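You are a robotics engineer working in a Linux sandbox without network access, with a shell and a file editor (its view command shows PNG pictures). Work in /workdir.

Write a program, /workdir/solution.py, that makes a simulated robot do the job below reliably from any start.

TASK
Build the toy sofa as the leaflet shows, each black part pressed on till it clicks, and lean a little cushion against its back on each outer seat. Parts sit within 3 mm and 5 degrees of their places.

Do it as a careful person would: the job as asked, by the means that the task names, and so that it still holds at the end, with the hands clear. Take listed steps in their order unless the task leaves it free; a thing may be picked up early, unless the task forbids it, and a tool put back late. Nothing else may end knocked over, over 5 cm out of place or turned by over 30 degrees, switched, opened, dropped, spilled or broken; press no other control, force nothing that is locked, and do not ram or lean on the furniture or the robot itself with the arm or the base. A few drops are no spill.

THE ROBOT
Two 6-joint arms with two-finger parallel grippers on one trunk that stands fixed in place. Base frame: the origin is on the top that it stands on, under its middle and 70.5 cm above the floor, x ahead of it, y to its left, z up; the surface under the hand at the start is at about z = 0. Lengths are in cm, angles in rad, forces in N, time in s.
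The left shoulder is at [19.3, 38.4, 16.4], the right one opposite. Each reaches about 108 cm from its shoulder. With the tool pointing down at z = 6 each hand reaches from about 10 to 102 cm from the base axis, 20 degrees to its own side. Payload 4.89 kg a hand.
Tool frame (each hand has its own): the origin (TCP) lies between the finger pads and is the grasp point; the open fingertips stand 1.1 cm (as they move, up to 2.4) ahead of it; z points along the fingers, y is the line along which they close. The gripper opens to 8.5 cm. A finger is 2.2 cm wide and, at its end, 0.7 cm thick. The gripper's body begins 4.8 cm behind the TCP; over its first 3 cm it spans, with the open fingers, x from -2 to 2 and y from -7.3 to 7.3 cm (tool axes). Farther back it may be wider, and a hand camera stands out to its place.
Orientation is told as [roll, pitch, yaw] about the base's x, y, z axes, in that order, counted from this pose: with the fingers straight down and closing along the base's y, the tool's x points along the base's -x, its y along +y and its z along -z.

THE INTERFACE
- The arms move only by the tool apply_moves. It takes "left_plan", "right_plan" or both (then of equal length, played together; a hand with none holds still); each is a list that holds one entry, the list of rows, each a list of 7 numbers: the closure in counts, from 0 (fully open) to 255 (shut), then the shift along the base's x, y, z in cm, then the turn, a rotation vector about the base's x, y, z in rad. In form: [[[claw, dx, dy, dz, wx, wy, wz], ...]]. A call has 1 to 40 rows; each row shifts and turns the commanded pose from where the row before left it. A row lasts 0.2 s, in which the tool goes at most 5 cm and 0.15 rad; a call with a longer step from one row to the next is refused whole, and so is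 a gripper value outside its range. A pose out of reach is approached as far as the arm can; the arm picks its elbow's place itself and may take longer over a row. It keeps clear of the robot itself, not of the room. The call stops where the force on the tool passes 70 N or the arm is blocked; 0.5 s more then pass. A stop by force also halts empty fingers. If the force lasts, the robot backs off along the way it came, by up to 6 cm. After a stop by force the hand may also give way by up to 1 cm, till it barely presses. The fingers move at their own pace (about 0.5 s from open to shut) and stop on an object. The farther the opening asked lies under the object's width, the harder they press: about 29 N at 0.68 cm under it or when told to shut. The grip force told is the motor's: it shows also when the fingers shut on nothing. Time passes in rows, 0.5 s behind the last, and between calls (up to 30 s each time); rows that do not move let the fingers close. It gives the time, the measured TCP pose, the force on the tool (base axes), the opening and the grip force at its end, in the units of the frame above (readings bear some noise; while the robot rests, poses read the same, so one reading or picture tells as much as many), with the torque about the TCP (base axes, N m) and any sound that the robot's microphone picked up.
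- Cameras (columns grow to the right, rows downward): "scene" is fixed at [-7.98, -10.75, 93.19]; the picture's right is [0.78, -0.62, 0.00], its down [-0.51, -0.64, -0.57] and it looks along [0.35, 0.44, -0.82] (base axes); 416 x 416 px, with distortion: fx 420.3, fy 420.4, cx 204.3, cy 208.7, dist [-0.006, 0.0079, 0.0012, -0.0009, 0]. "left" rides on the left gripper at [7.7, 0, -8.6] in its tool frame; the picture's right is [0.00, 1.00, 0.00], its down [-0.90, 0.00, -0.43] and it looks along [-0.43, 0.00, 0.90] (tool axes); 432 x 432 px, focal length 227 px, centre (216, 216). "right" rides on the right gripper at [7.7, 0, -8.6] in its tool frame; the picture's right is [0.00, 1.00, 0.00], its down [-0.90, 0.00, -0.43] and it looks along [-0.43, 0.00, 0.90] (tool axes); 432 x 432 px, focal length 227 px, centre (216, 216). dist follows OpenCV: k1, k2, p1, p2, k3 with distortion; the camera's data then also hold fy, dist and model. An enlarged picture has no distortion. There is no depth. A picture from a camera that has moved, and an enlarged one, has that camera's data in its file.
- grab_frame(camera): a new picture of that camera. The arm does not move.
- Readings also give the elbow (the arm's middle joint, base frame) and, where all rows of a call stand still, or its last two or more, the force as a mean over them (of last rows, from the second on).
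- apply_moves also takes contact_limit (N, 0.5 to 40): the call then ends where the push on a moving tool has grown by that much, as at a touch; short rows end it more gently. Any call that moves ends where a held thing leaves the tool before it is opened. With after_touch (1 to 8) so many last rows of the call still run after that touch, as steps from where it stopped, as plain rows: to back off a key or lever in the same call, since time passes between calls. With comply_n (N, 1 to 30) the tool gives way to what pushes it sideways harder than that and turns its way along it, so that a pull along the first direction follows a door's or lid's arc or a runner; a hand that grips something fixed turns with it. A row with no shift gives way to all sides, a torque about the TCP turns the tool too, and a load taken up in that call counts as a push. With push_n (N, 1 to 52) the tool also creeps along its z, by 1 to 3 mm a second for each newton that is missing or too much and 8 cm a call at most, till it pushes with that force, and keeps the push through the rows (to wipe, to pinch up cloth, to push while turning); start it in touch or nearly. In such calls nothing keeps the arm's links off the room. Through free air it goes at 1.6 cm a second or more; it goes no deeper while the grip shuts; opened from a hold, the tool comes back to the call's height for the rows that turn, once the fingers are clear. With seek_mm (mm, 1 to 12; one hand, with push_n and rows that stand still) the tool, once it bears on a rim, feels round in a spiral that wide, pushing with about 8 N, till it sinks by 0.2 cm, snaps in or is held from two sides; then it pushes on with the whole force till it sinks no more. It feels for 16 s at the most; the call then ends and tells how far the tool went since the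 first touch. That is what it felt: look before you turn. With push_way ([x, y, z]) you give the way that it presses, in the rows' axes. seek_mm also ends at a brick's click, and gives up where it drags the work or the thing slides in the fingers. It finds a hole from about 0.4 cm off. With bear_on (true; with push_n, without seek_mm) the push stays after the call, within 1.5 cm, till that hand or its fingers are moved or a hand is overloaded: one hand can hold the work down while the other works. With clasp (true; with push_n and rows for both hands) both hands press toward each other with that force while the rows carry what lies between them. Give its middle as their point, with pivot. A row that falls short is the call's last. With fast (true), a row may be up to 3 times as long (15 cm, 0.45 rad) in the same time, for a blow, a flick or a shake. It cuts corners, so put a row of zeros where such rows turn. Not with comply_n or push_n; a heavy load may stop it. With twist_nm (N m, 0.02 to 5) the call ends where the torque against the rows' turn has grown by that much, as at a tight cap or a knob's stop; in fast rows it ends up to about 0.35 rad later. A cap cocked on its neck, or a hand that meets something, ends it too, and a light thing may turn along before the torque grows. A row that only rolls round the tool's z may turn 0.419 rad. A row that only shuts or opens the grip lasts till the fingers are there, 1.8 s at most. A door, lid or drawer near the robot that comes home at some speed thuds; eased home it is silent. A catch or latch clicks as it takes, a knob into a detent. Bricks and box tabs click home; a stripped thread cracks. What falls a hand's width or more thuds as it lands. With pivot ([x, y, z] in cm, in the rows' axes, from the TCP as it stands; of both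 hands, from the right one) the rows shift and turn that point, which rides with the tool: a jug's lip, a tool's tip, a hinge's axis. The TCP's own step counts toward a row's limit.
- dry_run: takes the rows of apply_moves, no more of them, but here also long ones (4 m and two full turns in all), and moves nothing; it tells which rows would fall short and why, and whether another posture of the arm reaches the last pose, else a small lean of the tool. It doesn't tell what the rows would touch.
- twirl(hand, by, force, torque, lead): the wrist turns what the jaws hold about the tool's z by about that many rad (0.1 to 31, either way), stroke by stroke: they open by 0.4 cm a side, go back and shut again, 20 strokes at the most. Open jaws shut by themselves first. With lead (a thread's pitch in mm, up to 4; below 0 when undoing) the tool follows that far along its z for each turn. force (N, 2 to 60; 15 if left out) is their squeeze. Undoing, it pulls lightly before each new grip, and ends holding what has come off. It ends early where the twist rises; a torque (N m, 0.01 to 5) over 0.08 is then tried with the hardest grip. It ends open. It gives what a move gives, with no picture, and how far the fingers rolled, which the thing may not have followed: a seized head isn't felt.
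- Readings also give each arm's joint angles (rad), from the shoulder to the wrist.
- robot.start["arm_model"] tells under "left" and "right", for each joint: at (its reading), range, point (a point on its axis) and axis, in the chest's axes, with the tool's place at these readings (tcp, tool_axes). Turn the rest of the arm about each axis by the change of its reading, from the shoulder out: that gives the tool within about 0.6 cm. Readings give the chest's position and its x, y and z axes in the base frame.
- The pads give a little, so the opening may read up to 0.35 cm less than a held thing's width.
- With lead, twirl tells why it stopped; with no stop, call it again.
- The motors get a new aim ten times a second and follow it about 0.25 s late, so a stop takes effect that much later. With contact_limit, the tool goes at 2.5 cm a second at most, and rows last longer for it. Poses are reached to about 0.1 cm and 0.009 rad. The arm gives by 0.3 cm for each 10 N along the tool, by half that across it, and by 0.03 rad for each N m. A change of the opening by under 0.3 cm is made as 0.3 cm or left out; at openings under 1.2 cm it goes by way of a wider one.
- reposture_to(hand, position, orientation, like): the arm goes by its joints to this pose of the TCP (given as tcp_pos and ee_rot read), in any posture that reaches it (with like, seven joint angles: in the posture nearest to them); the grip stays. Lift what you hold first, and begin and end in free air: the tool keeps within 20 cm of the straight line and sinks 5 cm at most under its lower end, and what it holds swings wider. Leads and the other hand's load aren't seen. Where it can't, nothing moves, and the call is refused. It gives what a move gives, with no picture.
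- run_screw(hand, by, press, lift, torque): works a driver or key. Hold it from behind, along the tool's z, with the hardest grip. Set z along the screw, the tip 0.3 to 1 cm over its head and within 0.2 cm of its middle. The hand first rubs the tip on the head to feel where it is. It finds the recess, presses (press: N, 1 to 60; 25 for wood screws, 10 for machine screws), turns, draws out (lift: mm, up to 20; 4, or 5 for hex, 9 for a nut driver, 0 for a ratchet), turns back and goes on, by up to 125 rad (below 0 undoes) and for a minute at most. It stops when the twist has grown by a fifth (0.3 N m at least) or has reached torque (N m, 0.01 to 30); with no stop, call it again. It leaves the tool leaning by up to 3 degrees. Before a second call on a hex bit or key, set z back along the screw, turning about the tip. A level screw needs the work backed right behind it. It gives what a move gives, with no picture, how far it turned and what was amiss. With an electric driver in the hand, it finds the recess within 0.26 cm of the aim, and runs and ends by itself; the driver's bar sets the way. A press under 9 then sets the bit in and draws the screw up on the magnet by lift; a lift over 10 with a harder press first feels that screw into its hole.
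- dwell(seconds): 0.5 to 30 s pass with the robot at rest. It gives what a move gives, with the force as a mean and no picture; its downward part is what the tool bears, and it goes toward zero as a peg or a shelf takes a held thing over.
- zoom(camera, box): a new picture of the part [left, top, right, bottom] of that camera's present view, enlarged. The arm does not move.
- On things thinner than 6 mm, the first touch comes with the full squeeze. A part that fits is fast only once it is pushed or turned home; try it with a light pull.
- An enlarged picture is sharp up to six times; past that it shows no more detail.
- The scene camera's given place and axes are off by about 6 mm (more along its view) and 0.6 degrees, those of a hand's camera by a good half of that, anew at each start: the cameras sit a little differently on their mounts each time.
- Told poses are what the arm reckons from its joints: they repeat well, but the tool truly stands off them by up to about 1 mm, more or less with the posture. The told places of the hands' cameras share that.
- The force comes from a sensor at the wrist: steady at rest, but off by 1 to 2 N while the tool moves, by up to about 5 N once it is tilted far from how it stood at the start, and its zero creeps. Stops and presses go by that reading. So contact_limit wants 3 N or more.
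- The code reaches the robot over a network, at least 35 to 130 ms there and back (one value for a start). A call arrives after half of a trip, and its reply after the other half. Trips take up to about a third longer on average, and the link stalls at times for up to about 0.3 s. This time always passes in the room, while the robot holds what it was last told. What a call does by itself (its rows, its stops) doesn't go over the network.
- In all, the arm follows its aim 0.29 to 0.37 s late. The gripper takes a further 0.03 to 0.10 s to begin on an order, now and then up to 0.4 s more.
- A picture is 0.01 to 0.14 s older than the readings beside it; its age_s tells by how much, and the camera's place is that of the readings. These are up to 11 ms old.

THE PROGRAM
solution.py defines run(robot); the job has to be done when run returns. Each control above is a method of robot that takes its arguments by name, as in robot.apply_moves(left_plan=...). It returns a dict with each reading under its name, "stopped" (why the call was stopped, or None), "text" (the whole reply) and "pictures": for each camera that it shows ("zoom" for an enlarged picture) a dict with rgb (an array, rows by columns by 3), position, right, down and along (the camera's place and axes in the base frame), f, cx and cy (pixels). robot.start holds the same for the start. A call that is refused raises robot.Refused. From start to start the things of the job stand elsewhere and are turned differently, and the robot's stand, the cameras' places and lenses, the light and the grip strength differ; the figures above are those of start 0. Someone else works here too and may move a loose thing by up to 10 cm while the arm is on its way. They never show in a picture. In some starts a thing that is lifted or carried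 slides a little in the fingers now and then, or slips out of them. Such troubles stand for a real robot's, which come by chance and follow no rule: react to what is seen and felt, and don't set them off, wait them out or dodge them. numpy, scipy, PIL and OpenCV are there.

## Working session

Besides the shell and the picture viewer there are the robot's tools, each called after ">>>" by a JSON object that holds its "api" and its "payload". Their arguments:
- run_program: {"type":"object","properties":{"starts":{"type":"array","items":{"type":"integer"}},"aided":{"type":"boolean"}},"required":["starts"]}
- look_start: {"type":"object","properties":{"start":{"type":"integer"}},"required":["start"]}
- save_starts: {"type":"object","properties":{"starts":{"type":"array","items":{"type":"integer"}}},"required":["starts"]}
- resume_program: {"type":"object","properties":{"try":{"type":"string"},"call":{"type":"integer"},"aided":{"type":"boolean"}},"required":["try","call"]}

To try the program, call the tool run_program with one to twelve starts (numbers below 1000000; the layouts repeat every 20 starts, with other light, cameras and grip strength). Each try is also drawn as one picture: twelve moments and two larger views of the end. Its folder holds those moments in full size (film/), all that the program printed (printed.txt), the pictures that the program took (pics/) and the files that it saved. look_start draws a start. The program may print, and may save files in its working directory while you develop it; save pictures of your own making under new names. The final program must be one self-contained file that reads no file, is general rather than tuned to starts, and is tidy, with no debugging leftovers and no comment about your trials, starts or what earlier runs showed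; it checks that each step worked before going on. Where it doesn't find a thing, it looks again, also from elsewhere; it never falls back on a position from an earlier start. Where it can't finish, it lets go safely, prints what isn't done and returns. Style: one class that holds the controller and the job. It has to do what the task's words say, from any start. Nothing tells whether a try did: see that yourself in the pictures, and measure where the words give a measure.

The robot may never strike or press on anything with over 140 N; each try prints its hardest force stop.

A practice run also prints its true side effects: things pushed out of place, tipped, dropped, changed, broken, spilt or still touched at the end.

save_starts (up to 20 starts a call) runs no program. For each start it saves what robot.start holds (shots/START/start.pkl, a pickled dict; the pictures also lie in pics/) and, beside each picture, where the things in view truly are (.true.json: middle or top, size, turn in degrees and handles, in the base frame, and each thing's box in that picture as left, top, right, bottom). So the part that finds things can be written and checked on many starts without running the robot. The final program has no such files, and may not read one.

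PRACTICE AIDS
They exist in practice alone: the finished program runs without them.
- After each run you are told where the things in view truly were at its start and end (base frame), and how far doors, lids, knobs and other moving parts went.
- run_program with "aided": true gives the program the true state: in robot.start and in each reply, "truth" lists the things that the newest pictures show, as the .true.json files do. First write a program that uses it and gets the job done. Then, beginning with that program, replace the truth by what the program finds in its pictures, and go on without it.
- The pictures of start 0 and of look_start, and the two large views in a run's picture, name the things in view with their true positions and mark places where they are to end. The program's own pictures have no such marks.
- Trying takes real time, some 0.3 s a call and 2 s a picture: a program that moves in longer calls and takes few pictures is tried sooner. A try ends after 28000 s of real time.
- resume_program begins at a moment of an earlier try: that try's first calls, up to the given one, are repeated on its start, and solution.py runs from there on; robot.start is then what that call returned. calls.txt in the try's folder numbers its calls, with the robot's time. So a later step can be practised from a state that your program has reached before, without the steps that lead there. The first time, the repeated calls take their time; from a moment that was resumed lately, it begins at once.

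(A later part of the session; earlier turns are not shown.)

View /workdir/v/a.png

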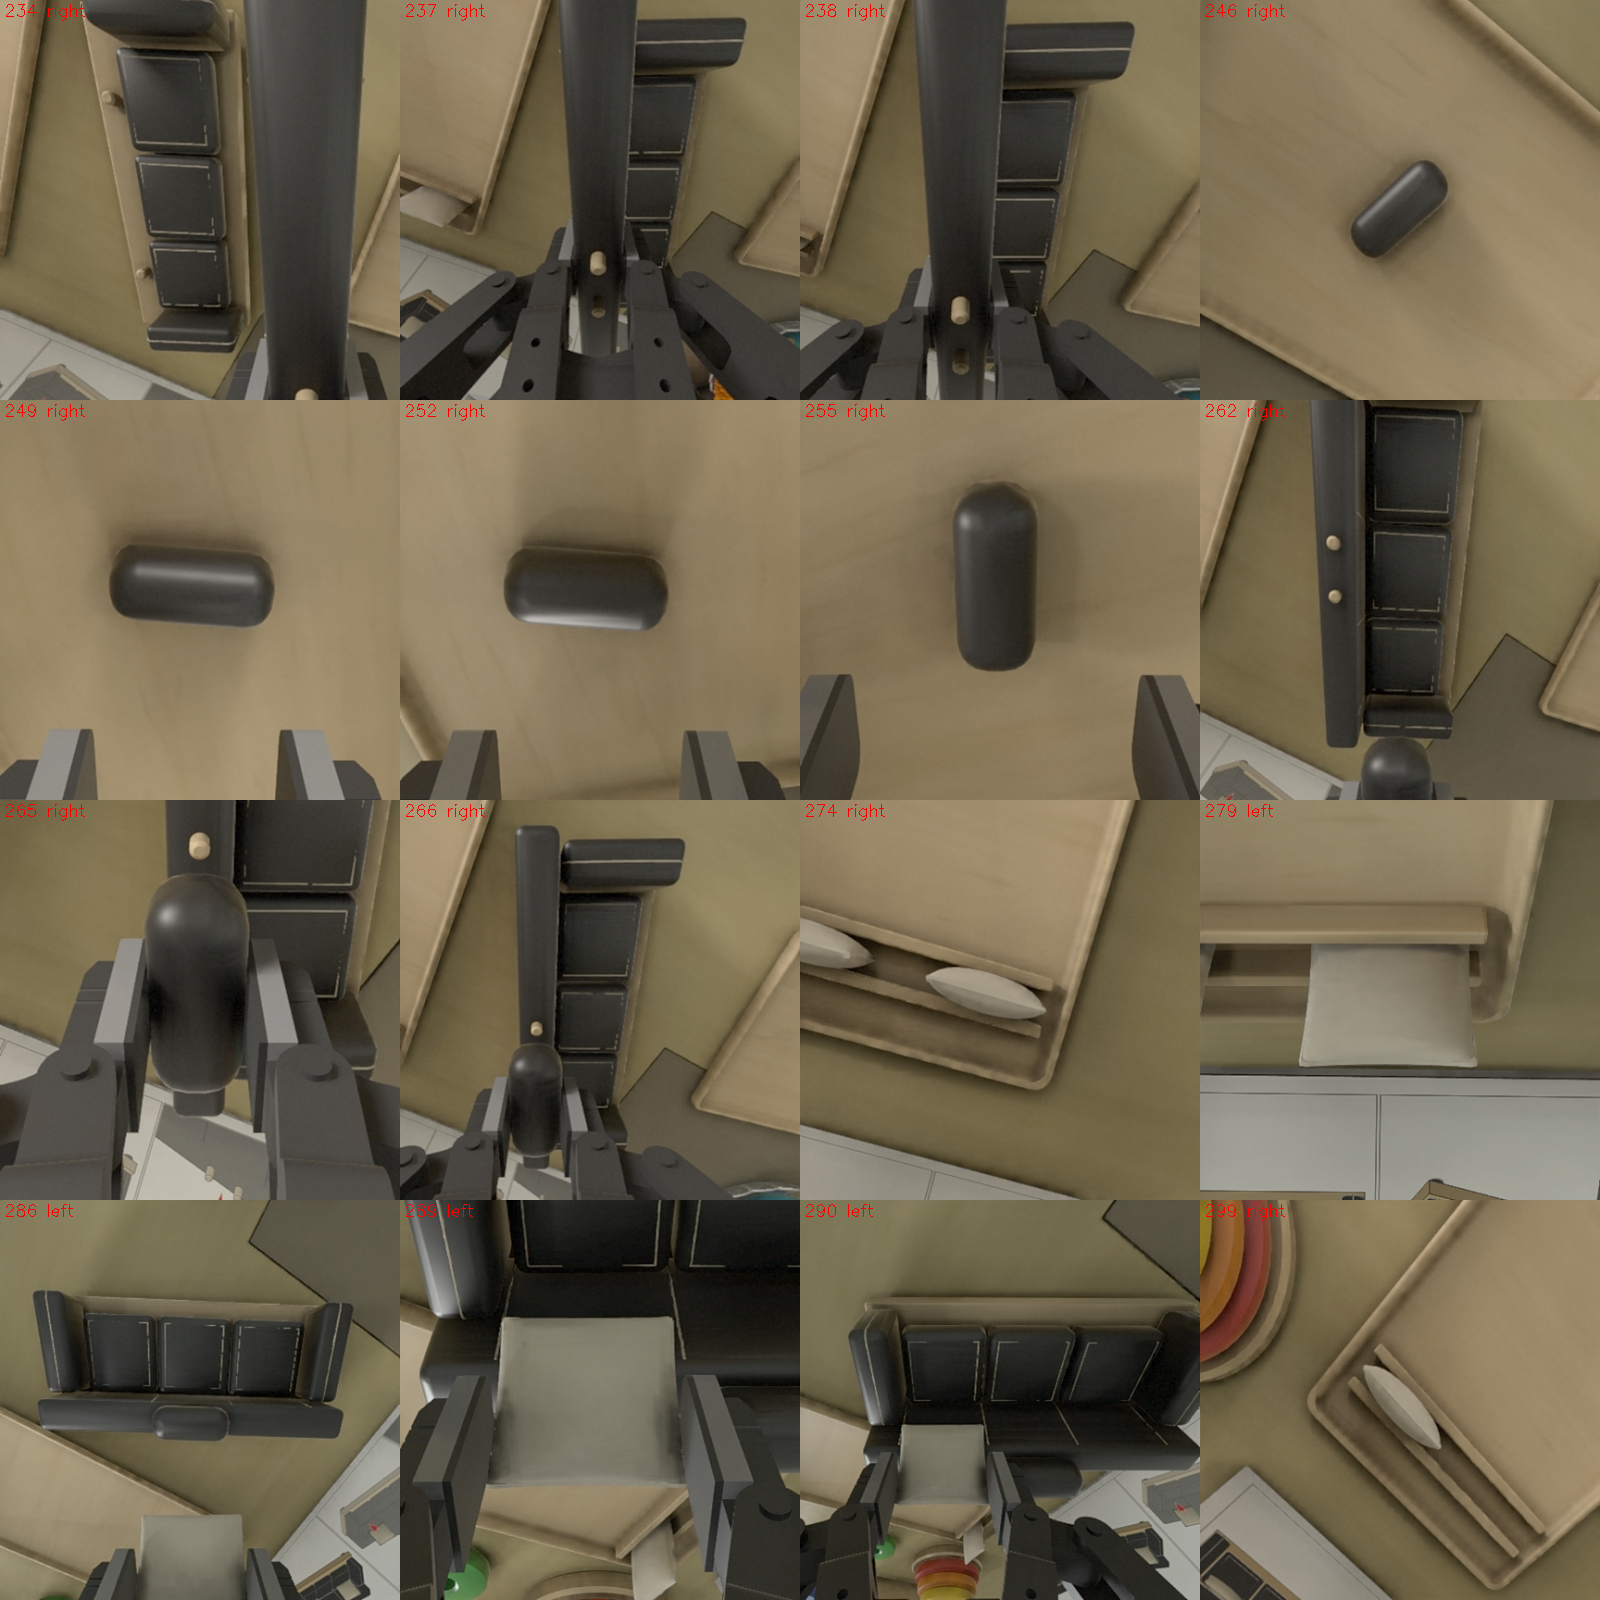

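```bash
cd /workdir && wc -l src/*.py && cat src/a_geom.py src/b_things.py
```

```text
  245 src/a_geom.py
  125 src/b_things.py
  320 src/c_vision.py
   96 src/c_wgrasp.py
  261 src/d_motion.py
  510 src/e_job.py
   42 src/z_debug.py
 1599 total
"""Builds the toy sofa with two arms and their hand cameras. Lengths are in cm, angles in rad."""
import functools
import itertools
from types import SimpleNamespace as Record

import cv2
import numpy as np
from scipy.spatial.transform import Rotation

# ---------------------------------------------------------------- poses

HANDS = ("right", "left")
UP = np.array([0.0, 0.0, 1.0])
FINGERS_DOWN = np.diag([-1.0, 1.0, -1.0])
MIRROR = np.diag([1.0, -1.0, 1.0, 1.0])


def pose(position=(0, 0, 0), rotation=None):
    matrix = np.eye(4)
    matrix[:3, 3] = position
    if rotation is not None:
        matrix[:3, :3] = rotation
    return matrix


def spin(vector):
    return cv2.Rodrigues(np.asarray(vector, float))[0]


def spin_of(rotation):
    return Rotation.from_matrix(rotation).as_rotvec()


def flat_pose(x, y, z, yaw):
    return pose((x, y, z), spin(UP * yaw))


def facing_down(position, yaw=0.0, pitch=0.0):
    """A tool pose with the fingers down."""
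    return pose(position, spin(UP * yaw) @ spin((0, pitch, 0)) @ FINGERS_DOWN)


def yaw_of(matrix):
    return np.arctan2(matrix[1, 0], matrix[0, 0])


def inverse(matrix):
    return pose(-matrix[:3, :3].T @ matrix[:3, 3], matrix[:3, :3].T)


def carry(matrix, points):
    return np.asarray(points, float) @ matrix[:3, :3].T + matrix[:3, 3]


def shifted(matrix, shift):
    return pose(matrix[:3, 3] + shift, matrix[:3, :3])


def backed(tool, by):
    """A tool pose drawn back along its fingers."""
    return shifted(tool, -by * tool[:3, 2])


def unit(vector):
    return vector / (np.linalg.norm(vector, axis=-1, keepdims=True) + 1e-12)


def apart(a, b):
    """Distance and angle between two poses."""
    cosine = (np.trace(a[:3, :3].T @ b[:3, :3]) - 1) / 2
    return np.linalg.norm(a[:3, 3] - b[:3, 3]), np.arccos(np.clip(cosine, -1, 1))


def line(a, b, step=4.5, turn=0.13):
    """The poses on the straight way from a to b, without a."""
    shift, twist = b[:3, 3] - a[:3, 3], spin_of(b[:3, :3] @ a[:3, :3].T)
    count = int(max(1, np.ceil(np.linalg.norm(shift) / step), np.ceil(np.linalg.norm(twist) / turn)))
    return [pose(a[:3, 3] + shift * k / count, spin(twist * k / count) @ a[:3, :3]) for k in range(1, count + 1)]


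def box_distance(points, boxes):
    """Signed distance of points from the nearest of the boxes, (pose, half sizes) each."""
    columns = np.ascontiguousarray(np.reshape(points, (-1, 3)).T)
    nearest = np.full(columns.shape[1], np.inf)
    for place, half in boxes:
        beyond = np.abs(place[:3, :3].T @ (columns - place[:3, 3:])) - half[:, None]
        nearest = np.minimum(nearest, np.sqrt((np.maximum(beyond, 0) ** 2).sum(0)) + np.minimum(beyond.max(0), 0))
    return nearest.reshape(points.shape[:-1])


def tilt_of(tools):
    """The angle between the fingers and straight down."""
    return np.arccos(np.clip(-tools[..., 2, 2], -1, 1))


CORNERS = np.array(list(itertools.product((-1.0, 1.0), repeat=3)))

# ---------------------------------------------------------------- the robot's body

# The right arm's measures; the left arm is its mirror image.
SHOULDER = np.array([6.0, -42.0, 16.4])
UPPER_ARM, FOREARM, SIDE_STEP, WRIST_STEP, TOOL_LENGTH = 42.5, 39.2, 13.4, 10.0, 24.2
JOINT_LOW = np.array([-2.9, -1.55, 0.25, -1.05, 0.35, -2.98])
JOINT_HIGH = np.array([2.9, 1.85, 2.82, 4.6, 2.79, 2.98])
CAMERA_PLACE = np.array([7.7, 0.0, -8.6])
CAMERA_ALONG = np.array([-0.4305, 0.0, 0.9026])
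FULL_OPENING = 8.5
MAST = np.array([[0, 0, 3, 5.2], [0, 0, 9, 4.5], [6, 0, 13.5, 3.6], [0, 0, 14, 4], [-6, 0, 13.5, 3.6]]
                + [[-0.33 * k, 0, 15 + k, 3.2] for k in range(4, 70, 4)])


def other_hand(hand):
    return HANDS[hand == "right"]


def shoulder_of(hand):
    return SHOULDER * [1, 1 if hand == "right" else -1, 1]


def all_joints(hand, tools):
    """Joint angles (N, 6) for tool poses with the elbow up; NaN where they are out of reach."""
    tools = np.reshape(tools, (-1, 4, 4))
    if hand == "left":
        tools = MIRROR @ tools @ MIRROR
    (xx, xy, xz), (zx, zy, zz) = tools[:, :3, 0].T, tools[:, :3, 2].T
    dx, dy, dz = (tools[:, :3, 3] - TOOL_LENGTH * tools[:, :3, 2] - SHOULDER).T
    radius = np.hypot(dx, dy)
    pan = np.arctan2(dy, dx) - np.arcsin(SIDE_STEP / np.maximum(radius, SIDE_STEP))
    c, s = np.cos(pan), np.sin(pan)
    z_out, z_side, x_out, x_side = zx * c + zy * s, zy * c - zx * s, xx * c + xy * s, xy * c - xx * s
    pitch = np.arctan2(-z_out, -zz)
    cp, sp = np.cos(pitch), np.sin(pitch)
    out, high = dx * c + dy * s - WRIST_STEP * cp, dz + WRIST_STEP * sp
    cosine = np.clip((out ** 2 + high ** 2 - UPPER_ARM ** 2 - FOREARM ** 2) / (2 * UPPER_ARM * FOREARM), -1, 1)
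    elbow = np.arccos(cosine)
    lift = np.arctan2(out, high) - np.arctan2(FOREARM * np.sin(elbow), UPPER_ARM + FOREARM * cosine)
    side = np.arccos(np.clip(z_side, -1, 1))
    roll = np.arctan2(x_side * np.sin(side) + z_side * (x_out * sp + xz * cp), xz * sp - x_out * cp)
    angles = np.stack([pan, lift, elbow, lift + elbow - pitch, side, roll], 1)
    reached = (radius > SIDE_STEP + 2.5) & ((angles > JOINT_LOW) & (angles < JOINT_HIGH)).all(1)
    return np.where(reached[:, None], angles, np.nan)


def joints_for(hand, tool):
    angles = all_joints(hand, tool)[0]
    return None if np.isnan(angles[0]) else angles


def arm_shape(hand, angles):
    """Tool poses (N, 4, 4) and the arm's covering spheres (N, M, 4) for rows of joint angles."""
    pan, lift, elbow, wrist, side, roll = np.atleast_2d(angles).T[:, :, None]
    out = np.hstack([np.cos(pan), np.sin(pan), 0 * pan])
    left = np.hstack([-np.sin(pan), np.cos(pan), 0 * pan])
    pitch = lift + elbow - wrist
    link = np.cos(pitch) * out - np.sin(pitch) * UP
    z = np.cos(side) * left - np.sin(side) * (np.sin(pitch) * out + np.cos(pitch) * UP)
    x = -np.cos(roll) * link - np.sin(roll) * np.cross(z, link)
    top = SHOULDER + 0 * out
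    bend = top + UPPER_ARM * (np.sin(lift) * out + np.cos(lift) * UP)
    end = bend + FOREARM * (np.sin(lift + elbow) * out + np.cos(lift + elbow) * UP)
    centre = end + SIDE_STEP * left + WRIST_STEP * link
    tools = np.tile(np.eye(4), (len(out), 1, 1))
    tools[:, :3] = np.stack([x, np.cross(z, x), z, centre + TOOL_LENGTH * z], -1)
    balls = [(top - 13 * UP, 7.6), (top - 6 * UP, 6.2), (top + UP, 6.3), (top + 7 * left, 6.1), (top + 15 * left, 6.6)]
    balls += [(top + 13.8 * left + (bend - top) * k / 7, 6.2 if k in (1, 7) else 5.2) for k in range(1, 8)]
    balls += [(bend + 7 * left, 6.0), (bend + left, 6.0)]
    balls += [(bend + 0.7 * left + (end - bend) * k / 7, 4.6) for k in range(1, 7)]
    balls += [(end + k * left, 4.5) for k in (-1, 6.5, SIDE_STEP)]
    balls += [(centre - k * link, 4.5) for k in (11.5, 5)] + [(centre + k * z, 4.5) for k in (-1.5, 4, 9)]
    spheres = np.stack([np.hstack([place, np.full((len(out), 1), radius)]) for place, radius in balls], 1)
    if hand == "left":
        return MIRROR @ tools @ MIRROR, spheres * [1, -1, 1, 1]
    return tools, spheres


def raised(hand, angles, by):
    """A list with the joint angles that have the tool so much higher, if there are any."""
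    tool = arm_shape(hand, angles)[0][0]
    outward = unit((tool[:3, 3] - shoulder_of(hand)) * [1, 1, 0])
    rows = all_joints(hand, [shifted(tool, by * (UP + k * outward)) for k in (0, 0.4, -0.5)])
    return [row for row in rows if np.abs(row - angles).max() < 2][:1]


def detours(hand, start, end):
    """Lists of joint angles to pass on the way from start to end, the plainest first."""
    yield []
    for by in (3, 7, 12, 20):
        first, last = raised(hand, start, by), raised(hand, end, by)
        yield from (first, last, first + last)
    swing = np.eye(6)[0] * np.clip(end[0] - start[0], -0.5, 0.5)
    for by in (4, 9):
        first, last = raised(hand, start, by), raised(hand, end, by)
        yield first + [row + swing for row in first] + last
        yield first + [row - swing for row in last] + last
    for by, share, (lift, elbow) in itertools.product((5, 15), (0.0, 0.5, 1.0), ((0.1, 1.5), (-0.3, 1.9))):
        pan, roll = (start + (end - start) * share)[[0, 5]]
        high = np.array([pan, lift, elbow, lift + elbow, np.pi / 2, roll])
        yield raised(hand, start, by) + [high] + raised(hand, end, by)
    chance = np.random.default_rng(0)
    for by in (4, 9) * 15:
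        rows = start + np.sort(chance.random((2, 1)), 0) * (end - start) + chance.normal(0, 0.3, (2, 6))
        yield raised(hand, start, by) + list(rows.clip(JOINT_LOW + 0.1, JOINT_HIGH - 0.1)) + raised(hand, end, by)


TRUNK_SPHERES, WRIST_SPHERES = 12, 20   # the spheres up to the elbow, and from the wrist on


def tip_reach(opening):
    """How far the fingertips stand ahead of the TCP."""
    return 1.1 + 5.715 * (np.sqrt(1 - (opening / 11.43 - 0.11) ** 2) - 0.774)


def hand_spheres(opening):
    """Covering spheres of the gripper and its camera in the tool's frame."""
    y, tip = opening / 2, tip_reach(opening)
    pads = [[x, s * (y + 0.38), tip - z, 0.38] for s in (-1, 1) for z in (0.38, 1.4, 2.6) for x in (-0.72, 0, 0.72)]
    links = [(y + 0.8, tip - 1.4, 0.65), (y + 0.8, tip - 2.6, 0.65), (y + 0.9, tip - 4.4, 1.4), (y + 1.1, -5.6, 2.0),
             (3.6, -8.0, 2.3), *np.linspace((y + 2.4, tip - 5.3, 1.25), (5.9, -6.6 - y / 2, 1.3), 3)]
    links = [[0, s * side, z, radius] for s in (-1, 1) for side, z, radius in links]
    body = [[0, 0, -8.8, 4.0], [0, 0, -12, 4.2], [7.9, 0, -9.8, 2.9], [5, 0, -11.5, 2.2], [-3.9, 0, -9.6, 2.6],
            [-3.9, 0, -11.4, 2.6]]
    return np.array(pads + links + body)


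def box_spheres(half, radius=0.9):
    """Spheres that fill a box."""
    axes = [np.linspace(radius - h, h - radius, max(2, int(2 * h / 1.3))) for h in half]
    return np.array([[x, y, z, radius] for x in axes[0] for y in axes[1] for z in axes[2]])


def moved_spheres(tools, spheres):
    tools = np.reshape(tools, (-1, 4, 4))
    centres = spheres[:, :3] @ tools[:, :3, :3].transpose(0, 2, 1) + tools[:, None, :3, 3]
    return np.concatenate([centres, np.broadcast_to(spheres[:, 3:], centres.shape[:2] + (1,))], -1)


def box_gap(spheres, boxes):
    """Least gap between spheres and the table or the boxes, for each pose of a path."""
    return (np.minimum(box_distance(spheres[..., :3], boxes), spheres[..., 2]) - spheres[..., 3]).min(-1)


def sphere_gap(a, b):
    """Least gap between two sets of spheres, for each pose of a path."""
    a, b = a[..., :, None, :], b[..., None, :, :]
    return (np.linalg.norm(a[..., :3] - b[..., :3], axis=-1) - a[..., 3] - b[..., 3]).min((-1, -2))

# ---------------------------------------------------------------- the things of the job


def ring(centre, radius, count=10):
    """Points and tangents of a level circle."""
    angles = np.arange(count) * 2 * np.pi / count
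    spokes = np.c_[np.cos(angles), np.sin(angles), 0 * angles]
    return centre + radius * spokes, np.cross(UP, spokes)


def square(centre, half, reach, count=4):
    """Points and tangents along the sides of a level square."""
    spokes = np.repeat(ring(0, 1, 4)[0], count, 0)
    ways = np.cross(UP, spokes)
    return centre + half * spokes + ways * np.tile(np.linspace(-reach, reach, count), 4)[:, None], ways


def joined(lines):
    return [np.vstack(column) for column in zip(*lines)]


def make_kind(name, half, radius, finish, **more):
    """A box with rounded edges; its outline is traced from seeds on the edges and corners of its core."""
    half = np.array(half, float)
    core, spacing = half - radius, max(0.3, half.max() / 20)
    seeds, ways, signs = [], [], []
    for axis, corner in itertools.product(range(3), CORNERS):
        count = int(round(2 * core[axis] / spacing))
        for share in (np.arange(count) + 0.5) / max(count, 1) * 2 - 1:
            way = np.eye(3)[axis]
            seeds.append(core * (corner * (1 - way) + share * way))
            ways.append(way * corner)
            signs.append(corner * (1 - way))
    count = int(2 * np.pi * radius / spacing) if radius > 0.4 else 0
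    for k, corner in itertools.product(range(count), CORNERS):
        height = (2 * k + 1) / count - 1
        seeds.append(core * corner)
        ways.append(np.r_[np.sqrt(1 - height ** 2) * np.array([np.cos(2.4 * k), np.sin(2.4 * k)]), height])
        signs.append(corner)
    plain = dict(solids=[((0, 0, 0), half)], rim=False, skin=None, lines=None, seams=None, holes=[], press_at=[0])
    return Record(name=name, half=half, radius=radius, finish=finish, seeds=np.array(seeds), ways=np.array(ways),
                  signs=np.array(signs), **{**plain, **more})


def pillow(half):
    """Points on a cushion that is thickest in its middle and thins out to its seams."""
    u, v, side = np.array(list(itertools.product(*[np.sin(np.linspace(-1, 1, 11) * np.pi / 2)] * 2, (-1, 1)))).T
    return np.c_[u, side * ((1 - np.abs(u) ** 3) * (1 - np.abs(v) ** 3)) ** 0.68, v] * half


def make_tray(name, length, width, height, rails=()):
    """A tray, with rails across it at the given x; its origin lies in the middle of its rim's level."""
    ends = (0.25 - length / 2, length / 2 - 0.25, *rails)
    walls = [((x, 0, 0.2 - height / 2), (0.25, width / 2, height / 2)) for x in ends]
    walls += [((0, s * (width / 2 - 0.25), 0.2 - height / 2), (length / 2, 0.25, height / 2)) for s in (-1, 1)]
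    floor = ((0, 0, 0.2 - height + TRAY_FLOOR / 2), (length / 2, width / 2, TRAY_FLOOR / 2))
    return make_kind(name, (length / 2, width / 2, 0.2), 0.2, WOOD, solids=walls + [floor], level=height - 0.2,
                     rim=True)


# How a surface differs from what lies round it: both rows of `cues` weigh the step in log colour across its
# outline, and so does `edge`. Glossy faces mirror the table, and so fade, once seen flatter than `grazing`.
BLACK = Record(cues=np.array([[2.3, 0, -1.4], [3.0, 0, -3.0]]), edge=np.array([1.0, 0.2, -0.6]), grazing=0.33,
               least=0.65)
CREAM = Record(cues=np.array([[0, 0, -2.0], [4.0, 0, -4.0]]), edge=np.array([0.4, 0, -1.0]), grazing=0.0,
               least=0.3)
WOOD = Record(cues=np.array([[-3.5, -1.5, 0], [-3.5, -1.5, 0]]), edge=None, grazing=0.0)

TRAY_FLOOR = 0.5
PLATE_TOP = 0.8     # above the frame's origin; the frame's +y points to the sofa's rear
SEAT_PEGS = [(x, -0.6) for x in (-5.8, 0, 5.8)]
ROUND_PEGS = [(s * x, y) for s in (-1, 1) for x, y in ((9.95, -2.9), (9.95, 0.7), (6.0, 3.5))]

FRAME = make_kind(
    "frame", (11.1, 4.7, PLATE_TOP), 0.3, WOOD, level=1.6,
    solids=[((0, 0, -0.4), (11.1, 4.7, 1.2))] + [((*at, 1.3), (0.6, 0.6, 0.5)) for at in SEAT_PEGS]
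    + [((*at, 1.35), (0.38, 0.38, 0.55)) for at in ROUND_PEGS],
    lines=joined([square((*at, 1.78), 0.454, 0.33) for at in SEAT_PEGS]
                 + [ring((*at, 1.88), 0.25) for at in ROUND_PEGS]))
SEAT = make_kind("seat", (2.8, 2.8, 1.0), 0.5, BLACK, seams=square((0, 0, 1.0), 2.2, 1.8, 6), holes=[(0, 0, 0.6)])
ARM = make_kind("arm", (1.1, 3.3, 2.3), 0.5, BLACK, holes=[(0, -1.8, 0.4), (0, 1.8, 0.4)],
                seams=(np.linspace((0, -2.5, 2.32), (0, 2.5, 2.32), 14), np.tile((0.0, 1, 0), (14, 1))))
BACK = make_kind("back", (11.1, 1.1, 3.3), 0.5, BLACK, holes=[(-6, 0, 0.4), (6, 0, 0.4)], press_at=[3.4, -3.4, 6, -6],
                 solids=[((0, 0, 0), (11.1, 1.1, 3.3)), ((0, 0, 3.7), (1.7, 0.38, 0.4))],
                 lines=joined([np.multiply(ring((x, 0, 3.95), 0.39), [[[1]], [[-1]]]) for x in (-1.3, 1.3)]))
ROLL = make_kind("head roll", (2.6, 1.1, 1.2), 0.95, BLACK, holes=[(-1.3, 0, 0.4), (1.3, 0, 0.4)])
CUSHION = make_kind("cushion", (2.3, 0.75, 2.3), 0.5, CREAM, skin=pillow((2.3, 0.75, 2.3)))
LONG_TRAY = make_tray("tray of seats", 32.0, 15.0, 1.6, rails=(11.4, 13.6))
WIDE_TRAY = make_tray("tray of arms", 27.0, 18.0, 1.4)

# Each kind of part, how many there are, and which of its axes may be upright, with a penalty for the rare ones.
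PARTS = {kind.name: Record(kind=kind, count=count, axes=axes) for kind, count, axes in (
    (SEAT, 3, {2: 0, 0: 0.1}), (ARM, 2, {0: 0, 2: 0, 1: 0.1}), (BACK, 1, {2: 0, 1: 0.05}), (ROLL, 1, {2: 0, 0: 0.2}),
    (CUSHION, 2, {2: 0, 1: 0.03}))}

# The 24 ways to turn a box onto its own axes.
QUARTER_TURNS = np.round(Rotation.create_group("O").as_matrix())


def make_thing(kind, place, score=1.0):
    """`riders` are the parts that sit on the thing, each with its pose on it."""
    return Record(kind=kind, pose=place, score=score, riders=[])


def members(thing):
    return [(thing.kind, np.eye(4))] + [(rider.kind, seat) for rider, seat in thing.riders]


def boxes_of(thing):
    return [(thing.pose @ seat @ pose(middle), np.array(half))
            for kind, seat in members(thing) for middle, half in kind.solids]


def height_of(kind, rotation):
    """How far the middle of a part lies above its lowest point."""
    return np.abs(rotation[2]) @ (kind.half - kind.radius) + kind.radius


def resting(kind, axis):
    """A part on the table with the given axis upright, or a frame or tray as it stands."""
    if kind.finish is WOOD:
        return pose(UP * kind.level)
    rotation = np.roll(np.eye(3), 2 - axis, 0)
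    return pose(UP * (kind.half[axis] + TRAY_FLOOR / 2), rotation)
```

```bash
cd /workdir && cat src/c_wgrasp.py src/d_motion.py
```

```text
# ---------------------------------------------------------------- grasps and places

PAD_POINTS = np.array(list(itertools.product(np.linspace(-0.88, 0.88, 5), np.arange(0.1, 3.6, 0.2))))
PAD_AREA = 2.2 * 3.6
STEEPEST = 1.06     # the most that the fingers lean
HOVER = 6.5         # how far from a grasp the hand stops to look
LIFT = 4.5
LEG_COST = 1.2      # of taking a part and leaving it once more
PLAY = 0.9          # how much wider than a part the fingers stand when they come and go


@functools.cache
def grasps(name):
    """The ways to hold a part between the pads: tool poses in the part's frame, widths, costs, and which are turned alike."""
    kind = PARTS[name].kind
    asides = np.array([0, 0.5, -0.5, 1.1, -1.1, 1.7, -1.7])
    tools, widths, costs, families = [], [], [], []
    for family, (axis, sign, step) in enumerate(itertools.product(range(3), (1, -1), range(24))):
        width = 2 * kind.half[axis]
        y = sign * np.eye(3)[axis]
        z = spin(np.eye(3)[axis] * step * np.pi / 12) @ np.eye(3)[axis - 1]
        x = np.cross(y, z)
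        extent = np.abs(z) @ (kind.half - kind.radius) + kind.radius
        depths = np.arange(min(extent - 0.3, 3.6 - extent), 0.7 - extent, -0.2)
        for aside, depth in itertools.product(asides, depths if width < FULL_OPENING - PLAY else ()):
            tip = aside * x + depth * z
            pad = tip + PAD_POINTS[:, :1] * x - PAD_POINTS[:, 1:] * z
            touching = pad[(np.abs(pad) < kind.half - 0.55 * kind.radius).all(1)]
            area = len(touching) / len(PAD_POINTS) * PAD_AREA
            if area > 1.2:
                tools.append(pose(tip - tip_reach(width) * z, np.stack([x, y, z], 1)))
                widths.append(width)
                families.append(family)
                costs.append(0.5 * max(3.6 - area, 0) + 0.5 * abs(aside) + 0.1 * np.linalg.norm(touching.mean(0)))
    return Record(tools=np.array(tools), widths=np.array(widths), costs=np.array(costs), families=np.array(families))


def grasp_costs(kind, place, boxes):
    """For each grasp of a part at this place, the cost of leaning and of tight room; inf where the hand does not fit."""
    known = grasps(kind.name)
    tools = place @ known.tools
    tilts, gaps = tilt_of(tools), np.full(len(tools), -1.0)
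    boxes = [(at, half) for at, half in boxes
             if box_distance(place[:3, 3], [(at, half)]) < 5 + 2 * (at[2, 3] + np.abs(at[2, :3]) @ half)]
    for width in np.unique(known.widths):
        rows = (known.widths == width) & (tilts < STEEPEST) & (np.abs(tools[:, 2, 1]) < 0.35)
        if rows.any():
            spheres = np.vstack([hand_spheres(width), hand_spheres(width + PLAY)])
            gaps[rows] = box_gap(moved_spheres(tools[rows], spheres), boxes) - 0.14 * np.sin(2 * tilts[rows])
    return np.where(gaps > 0.07, tilts ** 2 + 4 * np.maximum(0.3 - gaps, 0), np.inf)


def cheapest_legs(table, goals):
    """The cheapest chain of legs from the first place to one of the `goals` next places, and its cost.

    The table holds the cost of having the part at each place in each hand by each grasp.
    """
    flat, is_goal = table.reshape(len(table), -1), np.isin(np.arange(len(table)), np.arange(goals) + 1)
    to_go = np.where(is_goal, 0, np.inf)
    for _ in range(3):
        onward = (flat[1:] + to_go[1:, None]).min(0)
        to_go = np.where(is_goal, 0, (flat + onward).min(1) + LEG_COST)
    legs, here = [], 0
    while 0 < to_go[here] < np.inf:
        way = (flat[here] + onward).argmin()
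        there = 1 + (flat[1:, way] + to_go[1:]).argmin()
        legs.append((here, there, *divmod(way, table.shape[2])))
        here = there
    return legs, to_go[0]


def on_frame(kind, x, y, below=0.0):
    """The poses, all alike, in which a part stands on the frame at (x, y), with `below` cm of parts under it."""
    place = pose((x, y, PLATE_TOP + below + kind.half[2]))
    return [place @ pose(rotation=turn) for turn in own_turns(kind) if turn[2, 2] > 0]


def against_back(x, lean=0.3):
    """The poses in which a cushion stands on a seat and leans on the back."""
    turn = spin((-lean, 0, 0))
    depth, height = np.abs(turn[1:]) @ CUSHION.half
    place = pose((x, 3.5 - BACK.half[1] - depth - 0.05, PLATE_TOP + 2 * SEAT.half[2] + height), turn)
    return [place @ pose(rotation=turn) for turn in own_turns(CUSHION)]


# The leaflet's steps: what goes where on the frame.
STEPS = [("left seat", SEAT, on_frame(SEAT, 5.8, -0.6)), ("right seat", SEAT, on_frame(SEAT, -5.8, -0.6)),
         ("middle seat", SEAT, on_frame(SEAT, 0, -0.6)),
         ("left arm", ARM, on_frame(ARM, 9.95, -1.1)), ("right arm", ARM, on_frame(ARM, -9.95, -1.1)),
         ("back", BACK, on_frame(BACK, 0, 3.5)), ("head roll", ROLL, on_frame(ROLL, 0, 3.5, 2 * BACK.half[2])),
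         ("left cushion", CUSHION, against_back(5.8)), ("right cushion", CUSHION, against_back(-5.8))]

# What may stand round the job's things is not measured: from this far outside them the arms keep this high.
HEADROOM = [(1.2, 7.5), (5.0, 15.0), (11.0, 22.0), (16.0, 28.0)]
COMPASS = ring(0, 1, 24)[0][:, :2]


class SofaBuilder:
    """Controls the two arms and does the job. A step that fails raises RuntimeError and is tried anew."""

    def __init__(self, robot):
        self.robot = robot
        self.now = dict(robot.start)
        self.heard = ""
        self.opening = {hand: FULL_OPENING for hand in HANDS}   # as last asked for
        self.mount = {hand: np.zeros(6) for hand in HANDS}      # each camera's error on its mount
        self.held = None                                        # the part in a hand, with that hand and its width
        self.frame, self.trays, self.loose = None, [], []
        self.zone, self.left_end = None, SHOULDER[1] * -1

    # ------------------------------------------------------------ readings and plain moves

    def tool(self, hand):
        turn = Rotation.from_euler("xyz", self.now[hand + "_ee_rot"]).as_matrix()
        return pose(self.now[hand + "_tcp_pos"], turn @ FINGERS_DOWN)

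    def joints(self, hand):
        return np.delete(self.now[hand + "_joint angles"], 2)

    def width(self, hand):
        return min(self.now[hand + "_grip_width"], FULL_OPENING)

    def rows(self, hand, poses):
        claw = int(round(255 * (1 - self.opening[hand] / FULL_OPENING)))
        return [[claw, *(b[:3, 3] - a[:3, 3]).tolist(), *spin_of(b[:3, :3] @ a[:3, :3].T).tolist()]
                for a, b in zip([self.tool(hand)] + poses, poses)]

    def follow(self, hand, poses, rest=0, **options):
        """Moves the tool through the poses and rests for some rows; gives the reason if the move was stopped."""
        rows = self.rows(hand, poses + (poses[-1:] or [self.tool(hand)]) * rest)
        for first in range(0, len(rows), 40):
            reply = self.robot.apply_moves(**{hand + "_plan": [rows[first:first + 40]]}, **options)
            self.now.update(reply)
            self.heard += str(reply.get("heard") or "")
            trace(self, hand, reply, options)  #DBG
            if reply["stopped"]:
                return reply["stopped"]
        return None

    def move(self, hand, goal, step=1.5, rest=1, **options):
        """A short straight move that has to get through."""
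        stopped = self.follow(hand, line(self.tool(hand), goal, step, 0.1), rest, **options)
        if stopped:
            raise RuntimeError(f"the {hand} hand was stopped: {stopped}")

    def set_opening(self, hand, opening):
        self.opening[hand] = float(np.clip(opening, 0, FULL_OPENING))
        self.follow(hand, [], rest=3)

    # ------------------------------------------------------------ keeping clear

    def things(self):
        return ([self.frame] if self.frame else []) + self.trays + self.loose

    def obstacles(self, without=None):
        return [box for thing in self.things() if thing is not without for box in boxes_of(thing)]

    def others(self, thing):
        """The parts that may hide or adjoin a thing in a picture."""
        if self.held:
            self.held.part.pose = self.tool(self.held.hand) @ self.held.in_tool
        carried = [self.held.part] if self.held else []
        return bodies_of([other for other in self.things() + carried if other is not thing])

    def mark_zone(self):
        """The zone spans the job's things and the table between them and the robot."""
        corners = np.vstack([carry(thing.pose, CORNERS * (thing.kind.half + 1.5 * (thing.kind.finish is not WOOD)))
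                             for thing in self.things()])[:, :2]
        self.zone = (np.vstack([corners, corners * [0, 1]]) @ COMPASS.T).max(0)

    def room_gap(self, spheres):
        """Gap to what may stand outside the zone: toys and the leaflet, and on the left a curtain and a wall."""
        x, y, z, radius = np.moveaxis(spheres, -1, 0)
        outside = np.inf if self.zone is None else (spheres[..., :2] @ COMPASS.T - self.zone).max(-1)
        gaps = [np.maximum(distance - outside, z - height) for distance, height in HEADROOM]
        gaps += [np.maximum(self.left_end + 8 - y, 23 - x), self.left_end + 18 - y]
        return (np.min(gaps, 0) - radius).min(-1)

    def curtain_cost(self, hand, angles):
        """For rows of joint angles: grows as the wrist comes near where the curtain hangs."""
        wrist = arm_shape(hand, angles)[1][:, WRIST_SPHERES:]
        return 0.2 * np.minimum(wrist[..., 0] - 13, wrist[..., 1] + 2 - self.left_end).max(1).clip(0)

    def body(self, hand, angles=None):
        """The spheres of an arm and its hand."""
        tools, arm = arm_shape(hand, self.joints(hand) if angles is None else angles)
        return np.concatenate([arm, moved_spheres(tools, hand_spheres(self.width(hand)))], 1)[0]

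    def clearance(self, hand, angles, opening, boxes, held=None, margin=0.0, other=None):
        """For each row of joint angles, the room that is left; `other` are the other arm's spheres."""
        tools, arm = arm_shape(hand, angles)
        spheres = hand_spheres(opening)
        if held:
            filling = box_spheres(held.part.kind.half)
            spheres = np.vstack([spheres, np.c_[carry(held.in_tool, filling[:, :3]), filling[:, 3]]])
        gripper = moved_spheres(tools, spheres)
        trunk, front = arm[:, 3:TRUNK_SPHERES], np.concatenate([arm[:, TRUNK_SPHERES:], gripper], 1)
        every = np.concatenate([trunk, front], 1)
        other = self.body(other_hand(hand)) if other is None else other
        return np.min([box_gap(trunk[:, :3], boxes), box_gap(front, boxes) - margin, self.room_gap(front),
                       sphere_gap(every, MAST) - 0.5, sphere_gap(every, other) - 1.8,
                       sphere_gap(np.concatenate([arm[:, -2:], gripper], 1), arm[:, :WRIST_SPHERES]) - 1.3,
                       sphere_gap(arm[:, WRIST_SPHERES + 1:], arm[:, :TRUNK_SPHERES])], 0)

    def is_clear(self, hand, tools, opening, boxes, **options):
        """Whether the arm reaches all these poses in one posture, with nothing in its way."""
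        angles = all_joints(hand, tools)
        return np.ptp(angles, axis=0).max() < 2 and self.clearance(hand, angles, opening, boxes, **options).min() >= 0

    # ------------------------------------------------------------ ways through the air

    def route(self, hand, start, goal, opening, boxes, held=None, other=None):
        """Tool poses of a free way from the joint angles `start` to the goal, or None.

        Since things may have been moved, the way soon climbs to a level above them all.
        """
        end = joints_for(hand, goal)
        if end is None:
            return None

        level = max([at[2, 3] + np.abs(at[2, :3]) @ half for at, half in boxes] + [8]) + (6 if held else 3.5)
        for between in detours(hand, start, end):
            stations = [start] + between + [end]
            angles = [start]
            for a, b in zip(stations, stations[1:]):
                tools = arm_shape(hand, np.linspace(a, b, 9))[0]
                shift, turn = np.max([apart(p, q) for p, q in zip(tools, tools[1:])], 0) * 8
                count = 1 + int(max(shift / 3.8, turn / 0.13, np.abs(b - a).max() / 0.16))
                angles += list(np.linspace(a, b, 2 * count + 1)[1:])
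            tools = arm_shape(hand, np.array(angles))[0]
            beside = np.linalg.norm(tools[:, None, :2, 3] - tools[[0, -1], :2, 3], axis=2)
            if (tools[:, 2, 3] < np.minimum((tools[[0, -1], 2, 3] + beside).min(1) - 3, level)).any():
                continue
            room = self.clearance(hand, np.array(angles), opening, boxes, held, 1.2, other)
            so_far = np.minimum(np.maximum.accumulate(room), np.maximum.accumulate(room[::-1])[::-1])
            if (room > np.minimum(so_far, 0) - 0.2).all():
                if np.abs(all_joints(hand, tools) - angles)[2:].max() < 0.1:
                    return list(tools[2:-1:2]) + [goal]
        return None

    def reachable(self, hand, poses):
        """Asks the robot whether it would get through the poses."""
        stride = len(poses) // 39 + 1
        try:
            text = self.robot.dry_run(**{hand + "_plan": [self.rows(hand, poses[::-1][::stride][::-1])]})["text"]
        except self.robot.Refused as refusal:
            log("dry refused", refusal)  #DBG
            return False
        if "would fall short" in text: log("dry", hand, poses[-1][:3, 3], text[:150])  #DBG
        return "would fall short" not in text

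    def travel(self, hand, goal, then=()):
        """Goes to the goal on a free way; False, without moving, if there is none or `then` is out of reach."""
        held = self.held if self.held and self.held.hand == hand else None
        opening = max(self.width(hand), self.opening[hand])
        way = self.route(hand, self.joints(hand), goal, opening, self.obstacles(), held)
        if way is None: log("no route", hand, goal[:3, 3])  #DBG
        if way is None or not self.reachable(hand, way + list(then)):
            return False
        stopped = self.follow(hand, way, rest=2)
        if stopped:
            raise RuntimeError(f"the {hand} hand was stopped on its way: {stopped}")
        return True

    def parking_places(self, hand, points):
        """High tool poses in which an arm leaves the room over the points free, the best first."""
        side = 1 if hand == "left" else -1
        tools = [facing_down(shoulder_of(hand) + (24 * np.cos(angle), 24 * np.sin(angle), 39), angle)
                 for angle in side * np.radians([-60, -45, -20, 10, 35, 60, 90])]
        columns = np.array([[x, y, z, 0] for x, y, _ in points for z in (5, 15, 25, 35, 45)])
        boxes, base = self.obstacles(), self.body(other_hand(hand))[:3]
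        tools = [tool for tool in tools if self.is_clear(hand, [tool], FULL_OPENING, boxes, other=base)]
        gaps = [min(sphere_gap(self.body(hand, joints_for(hand, tool))[3:], columns), 25)
                - 0.05 * apart(tool, self.tool(hand))[0] - 50 * self.curtain_cost(hand, joints_for(hand, tool))[0]
                for tool in tools]
        return [tools[k] for k in np.argsort(gaps)[::-1]]

    def park(self, hand, points):
        for tool in self.parking_places(hand, points):
            if apart(tool, self.tool(hand))[0] < 1 or self.travel(hand, tool):
                return

    # ------------------------------------------------------------ looking

    def picture(self, hand, around=None):
        """A picture of a hand's camera, enlarged around the given points."""
        if around is None:
            reply = self.robot.grab_frame(camera=hand)
        else:
            pixels = project(camera_at(self.tool(hand)), around).clip(0, 432)
            half = np.clip(np.ptp(pixels, axis=0).max() / 2 + 8, 36, 215)
            u, v = np.clip((pixels.min(0) + pixels.max(0)) / 2, half, 432 - half)
            reply = self.robot.zoom(camera=hand, box=[float(k) for k in (u - half, v - half, u + half, v + half)])
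        self.now.update(reply)
        data = reply["pictures"][hand if around is None else "zoom"]
        spheres = np.vstack([self.body(other_hand(hand)), self.body(hand)[:WRIST_SPHERES], MAST])
        keep_picture(data, hand, self.tool(hand), self.width(hand), self.mount[hand], spheres)  #DBG
        return make_view(data, hand, self.tool(hand), self.width(hand), self.mount[hand], spheres)

    def look(self, hand, points, distance, slant=(0, 0), like=None):
        """A picture of the points from about this distance, or None if the hand finds no place for that.

        slant is the wished offset of the camera for each cm of its height; like is a wished turn of the tool.
        """
        centre, start = (points.min(0) + points.max(0)) / 2, self.joints(hand)
        held = self.held if self.held and self.held.hand == hand else None
        aims = itertools.product((0.3, 0.42), (0, -0.4, 0.4)) if held else [(aim, 0) for aim in (-0.1, 0.08, 0.25, 0.4)]
        rays = [camera_at(np.eye(4)).pose[:3, :3] @ unit(np.array([aside, -np.tan(aim), 1])) for aim, aside in aims]
        turns = [facing_down(UP, yaw, pitch)[:3, :3]
                 for yaw in np.arange(24) * np.pi / 12 for pitch in (0, -0.25, 0.25, -0.5, 0.5)]
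        tools, costs = [], []
        for turn, ray, farther in itertools.product(turns, rays, (1.0, 1.25, 1.55)):
            tools.append(pose(centre - turn @ (ray * distance * farther + CAMERA_PLACE), turn))
            costs.append(2 * np.linalg.norm(turn @ ray + unit(np.r_[slant, 1.0])) + farther
                         + (0.6 * apart(tools[-1], like)[1] if like is not None else 0))
        tools = np.array(tools)
        local = (points - tools[:, None, :3, 3]) @ tools[:, :3, :3]
        u, v = project(camera_at(np.eye(4)), local).transpose(2, 0, 1)
        hidden = (np.abs(u - 216) > 210) | (v < 5) | (v > 250)
        if held:
            hidden |= in_line_with(CAMERA_PLACE, local.reshape(-1, 3), [(held.part.kind, held.in_tool)]).reshape(u.shape)
        postures = all_joints(hand, tools)
        costs += 2 * hidden.mean(1) + 0.3 * tilt_of(tools) + 0.04 * np.abs(postures - start).sum(1)
        costs += self.curtain_cost(hand, postures)
        boxes, other, opening = self.obstacles(), self.body(other_hand(hand)), max(self.width(hand), self.opening[hand])
        tall = [body for body in self.others(None) if box_distance(centre, [(body[1], body[0].half)]) > 1.5
                and body[0] is BACK and not held]
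        tries = 0
        best = np.argsort(costs)[:min(500, np.isfinite(costs).sum())]
        for tool, angles in zip(tools[best], postures[best]):
            eye = carry(tool, CAMERA_PLACE)
            sight = np.c_[np.linspace(eye, centre, 14)[2:], np.linspace(0.5, 3.0, 12)]
            robot = np.vstack([other, self.body(hand, angles)[:WRIST_SPHERES], MAST])
            if sphere_gap(sight, robot) < 0 or in_line_with(eye, centre[None], tall)[0] and np.ptp(points, axis=0).max() < 15:
                continue
            if self.clearance(hand, angles, opening, boxes, held, 1.5, other)[0] < 0:
                continue
            if self.travel(hand, tool):
                return self.picture(hand, points)
            tries += 1
            if tries == 6:
                break
        log("no look", hand, centre)  #DBG
        return None

    def look_with_any(self, points, distance, slant=(0, 0)):
        """Looks with the hand that suits the place, else with the other one."""
        centre = points.mean(0)
        ease = {hand: abs(np.linalg.norm((centre - shoulder_of(hand))[:2]) - 48) + 0.5 * self.tool(hand)[2, 3]
                for hand in HANDS}
        for hand in [self.held.hand] if self.held else sorted(HANDS, key=ease.get):
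            self.park(other_hand(hand), [centre])
            view = self.look(hand, points, distance, slant)
            if view is not None:
                return view
        return None
```

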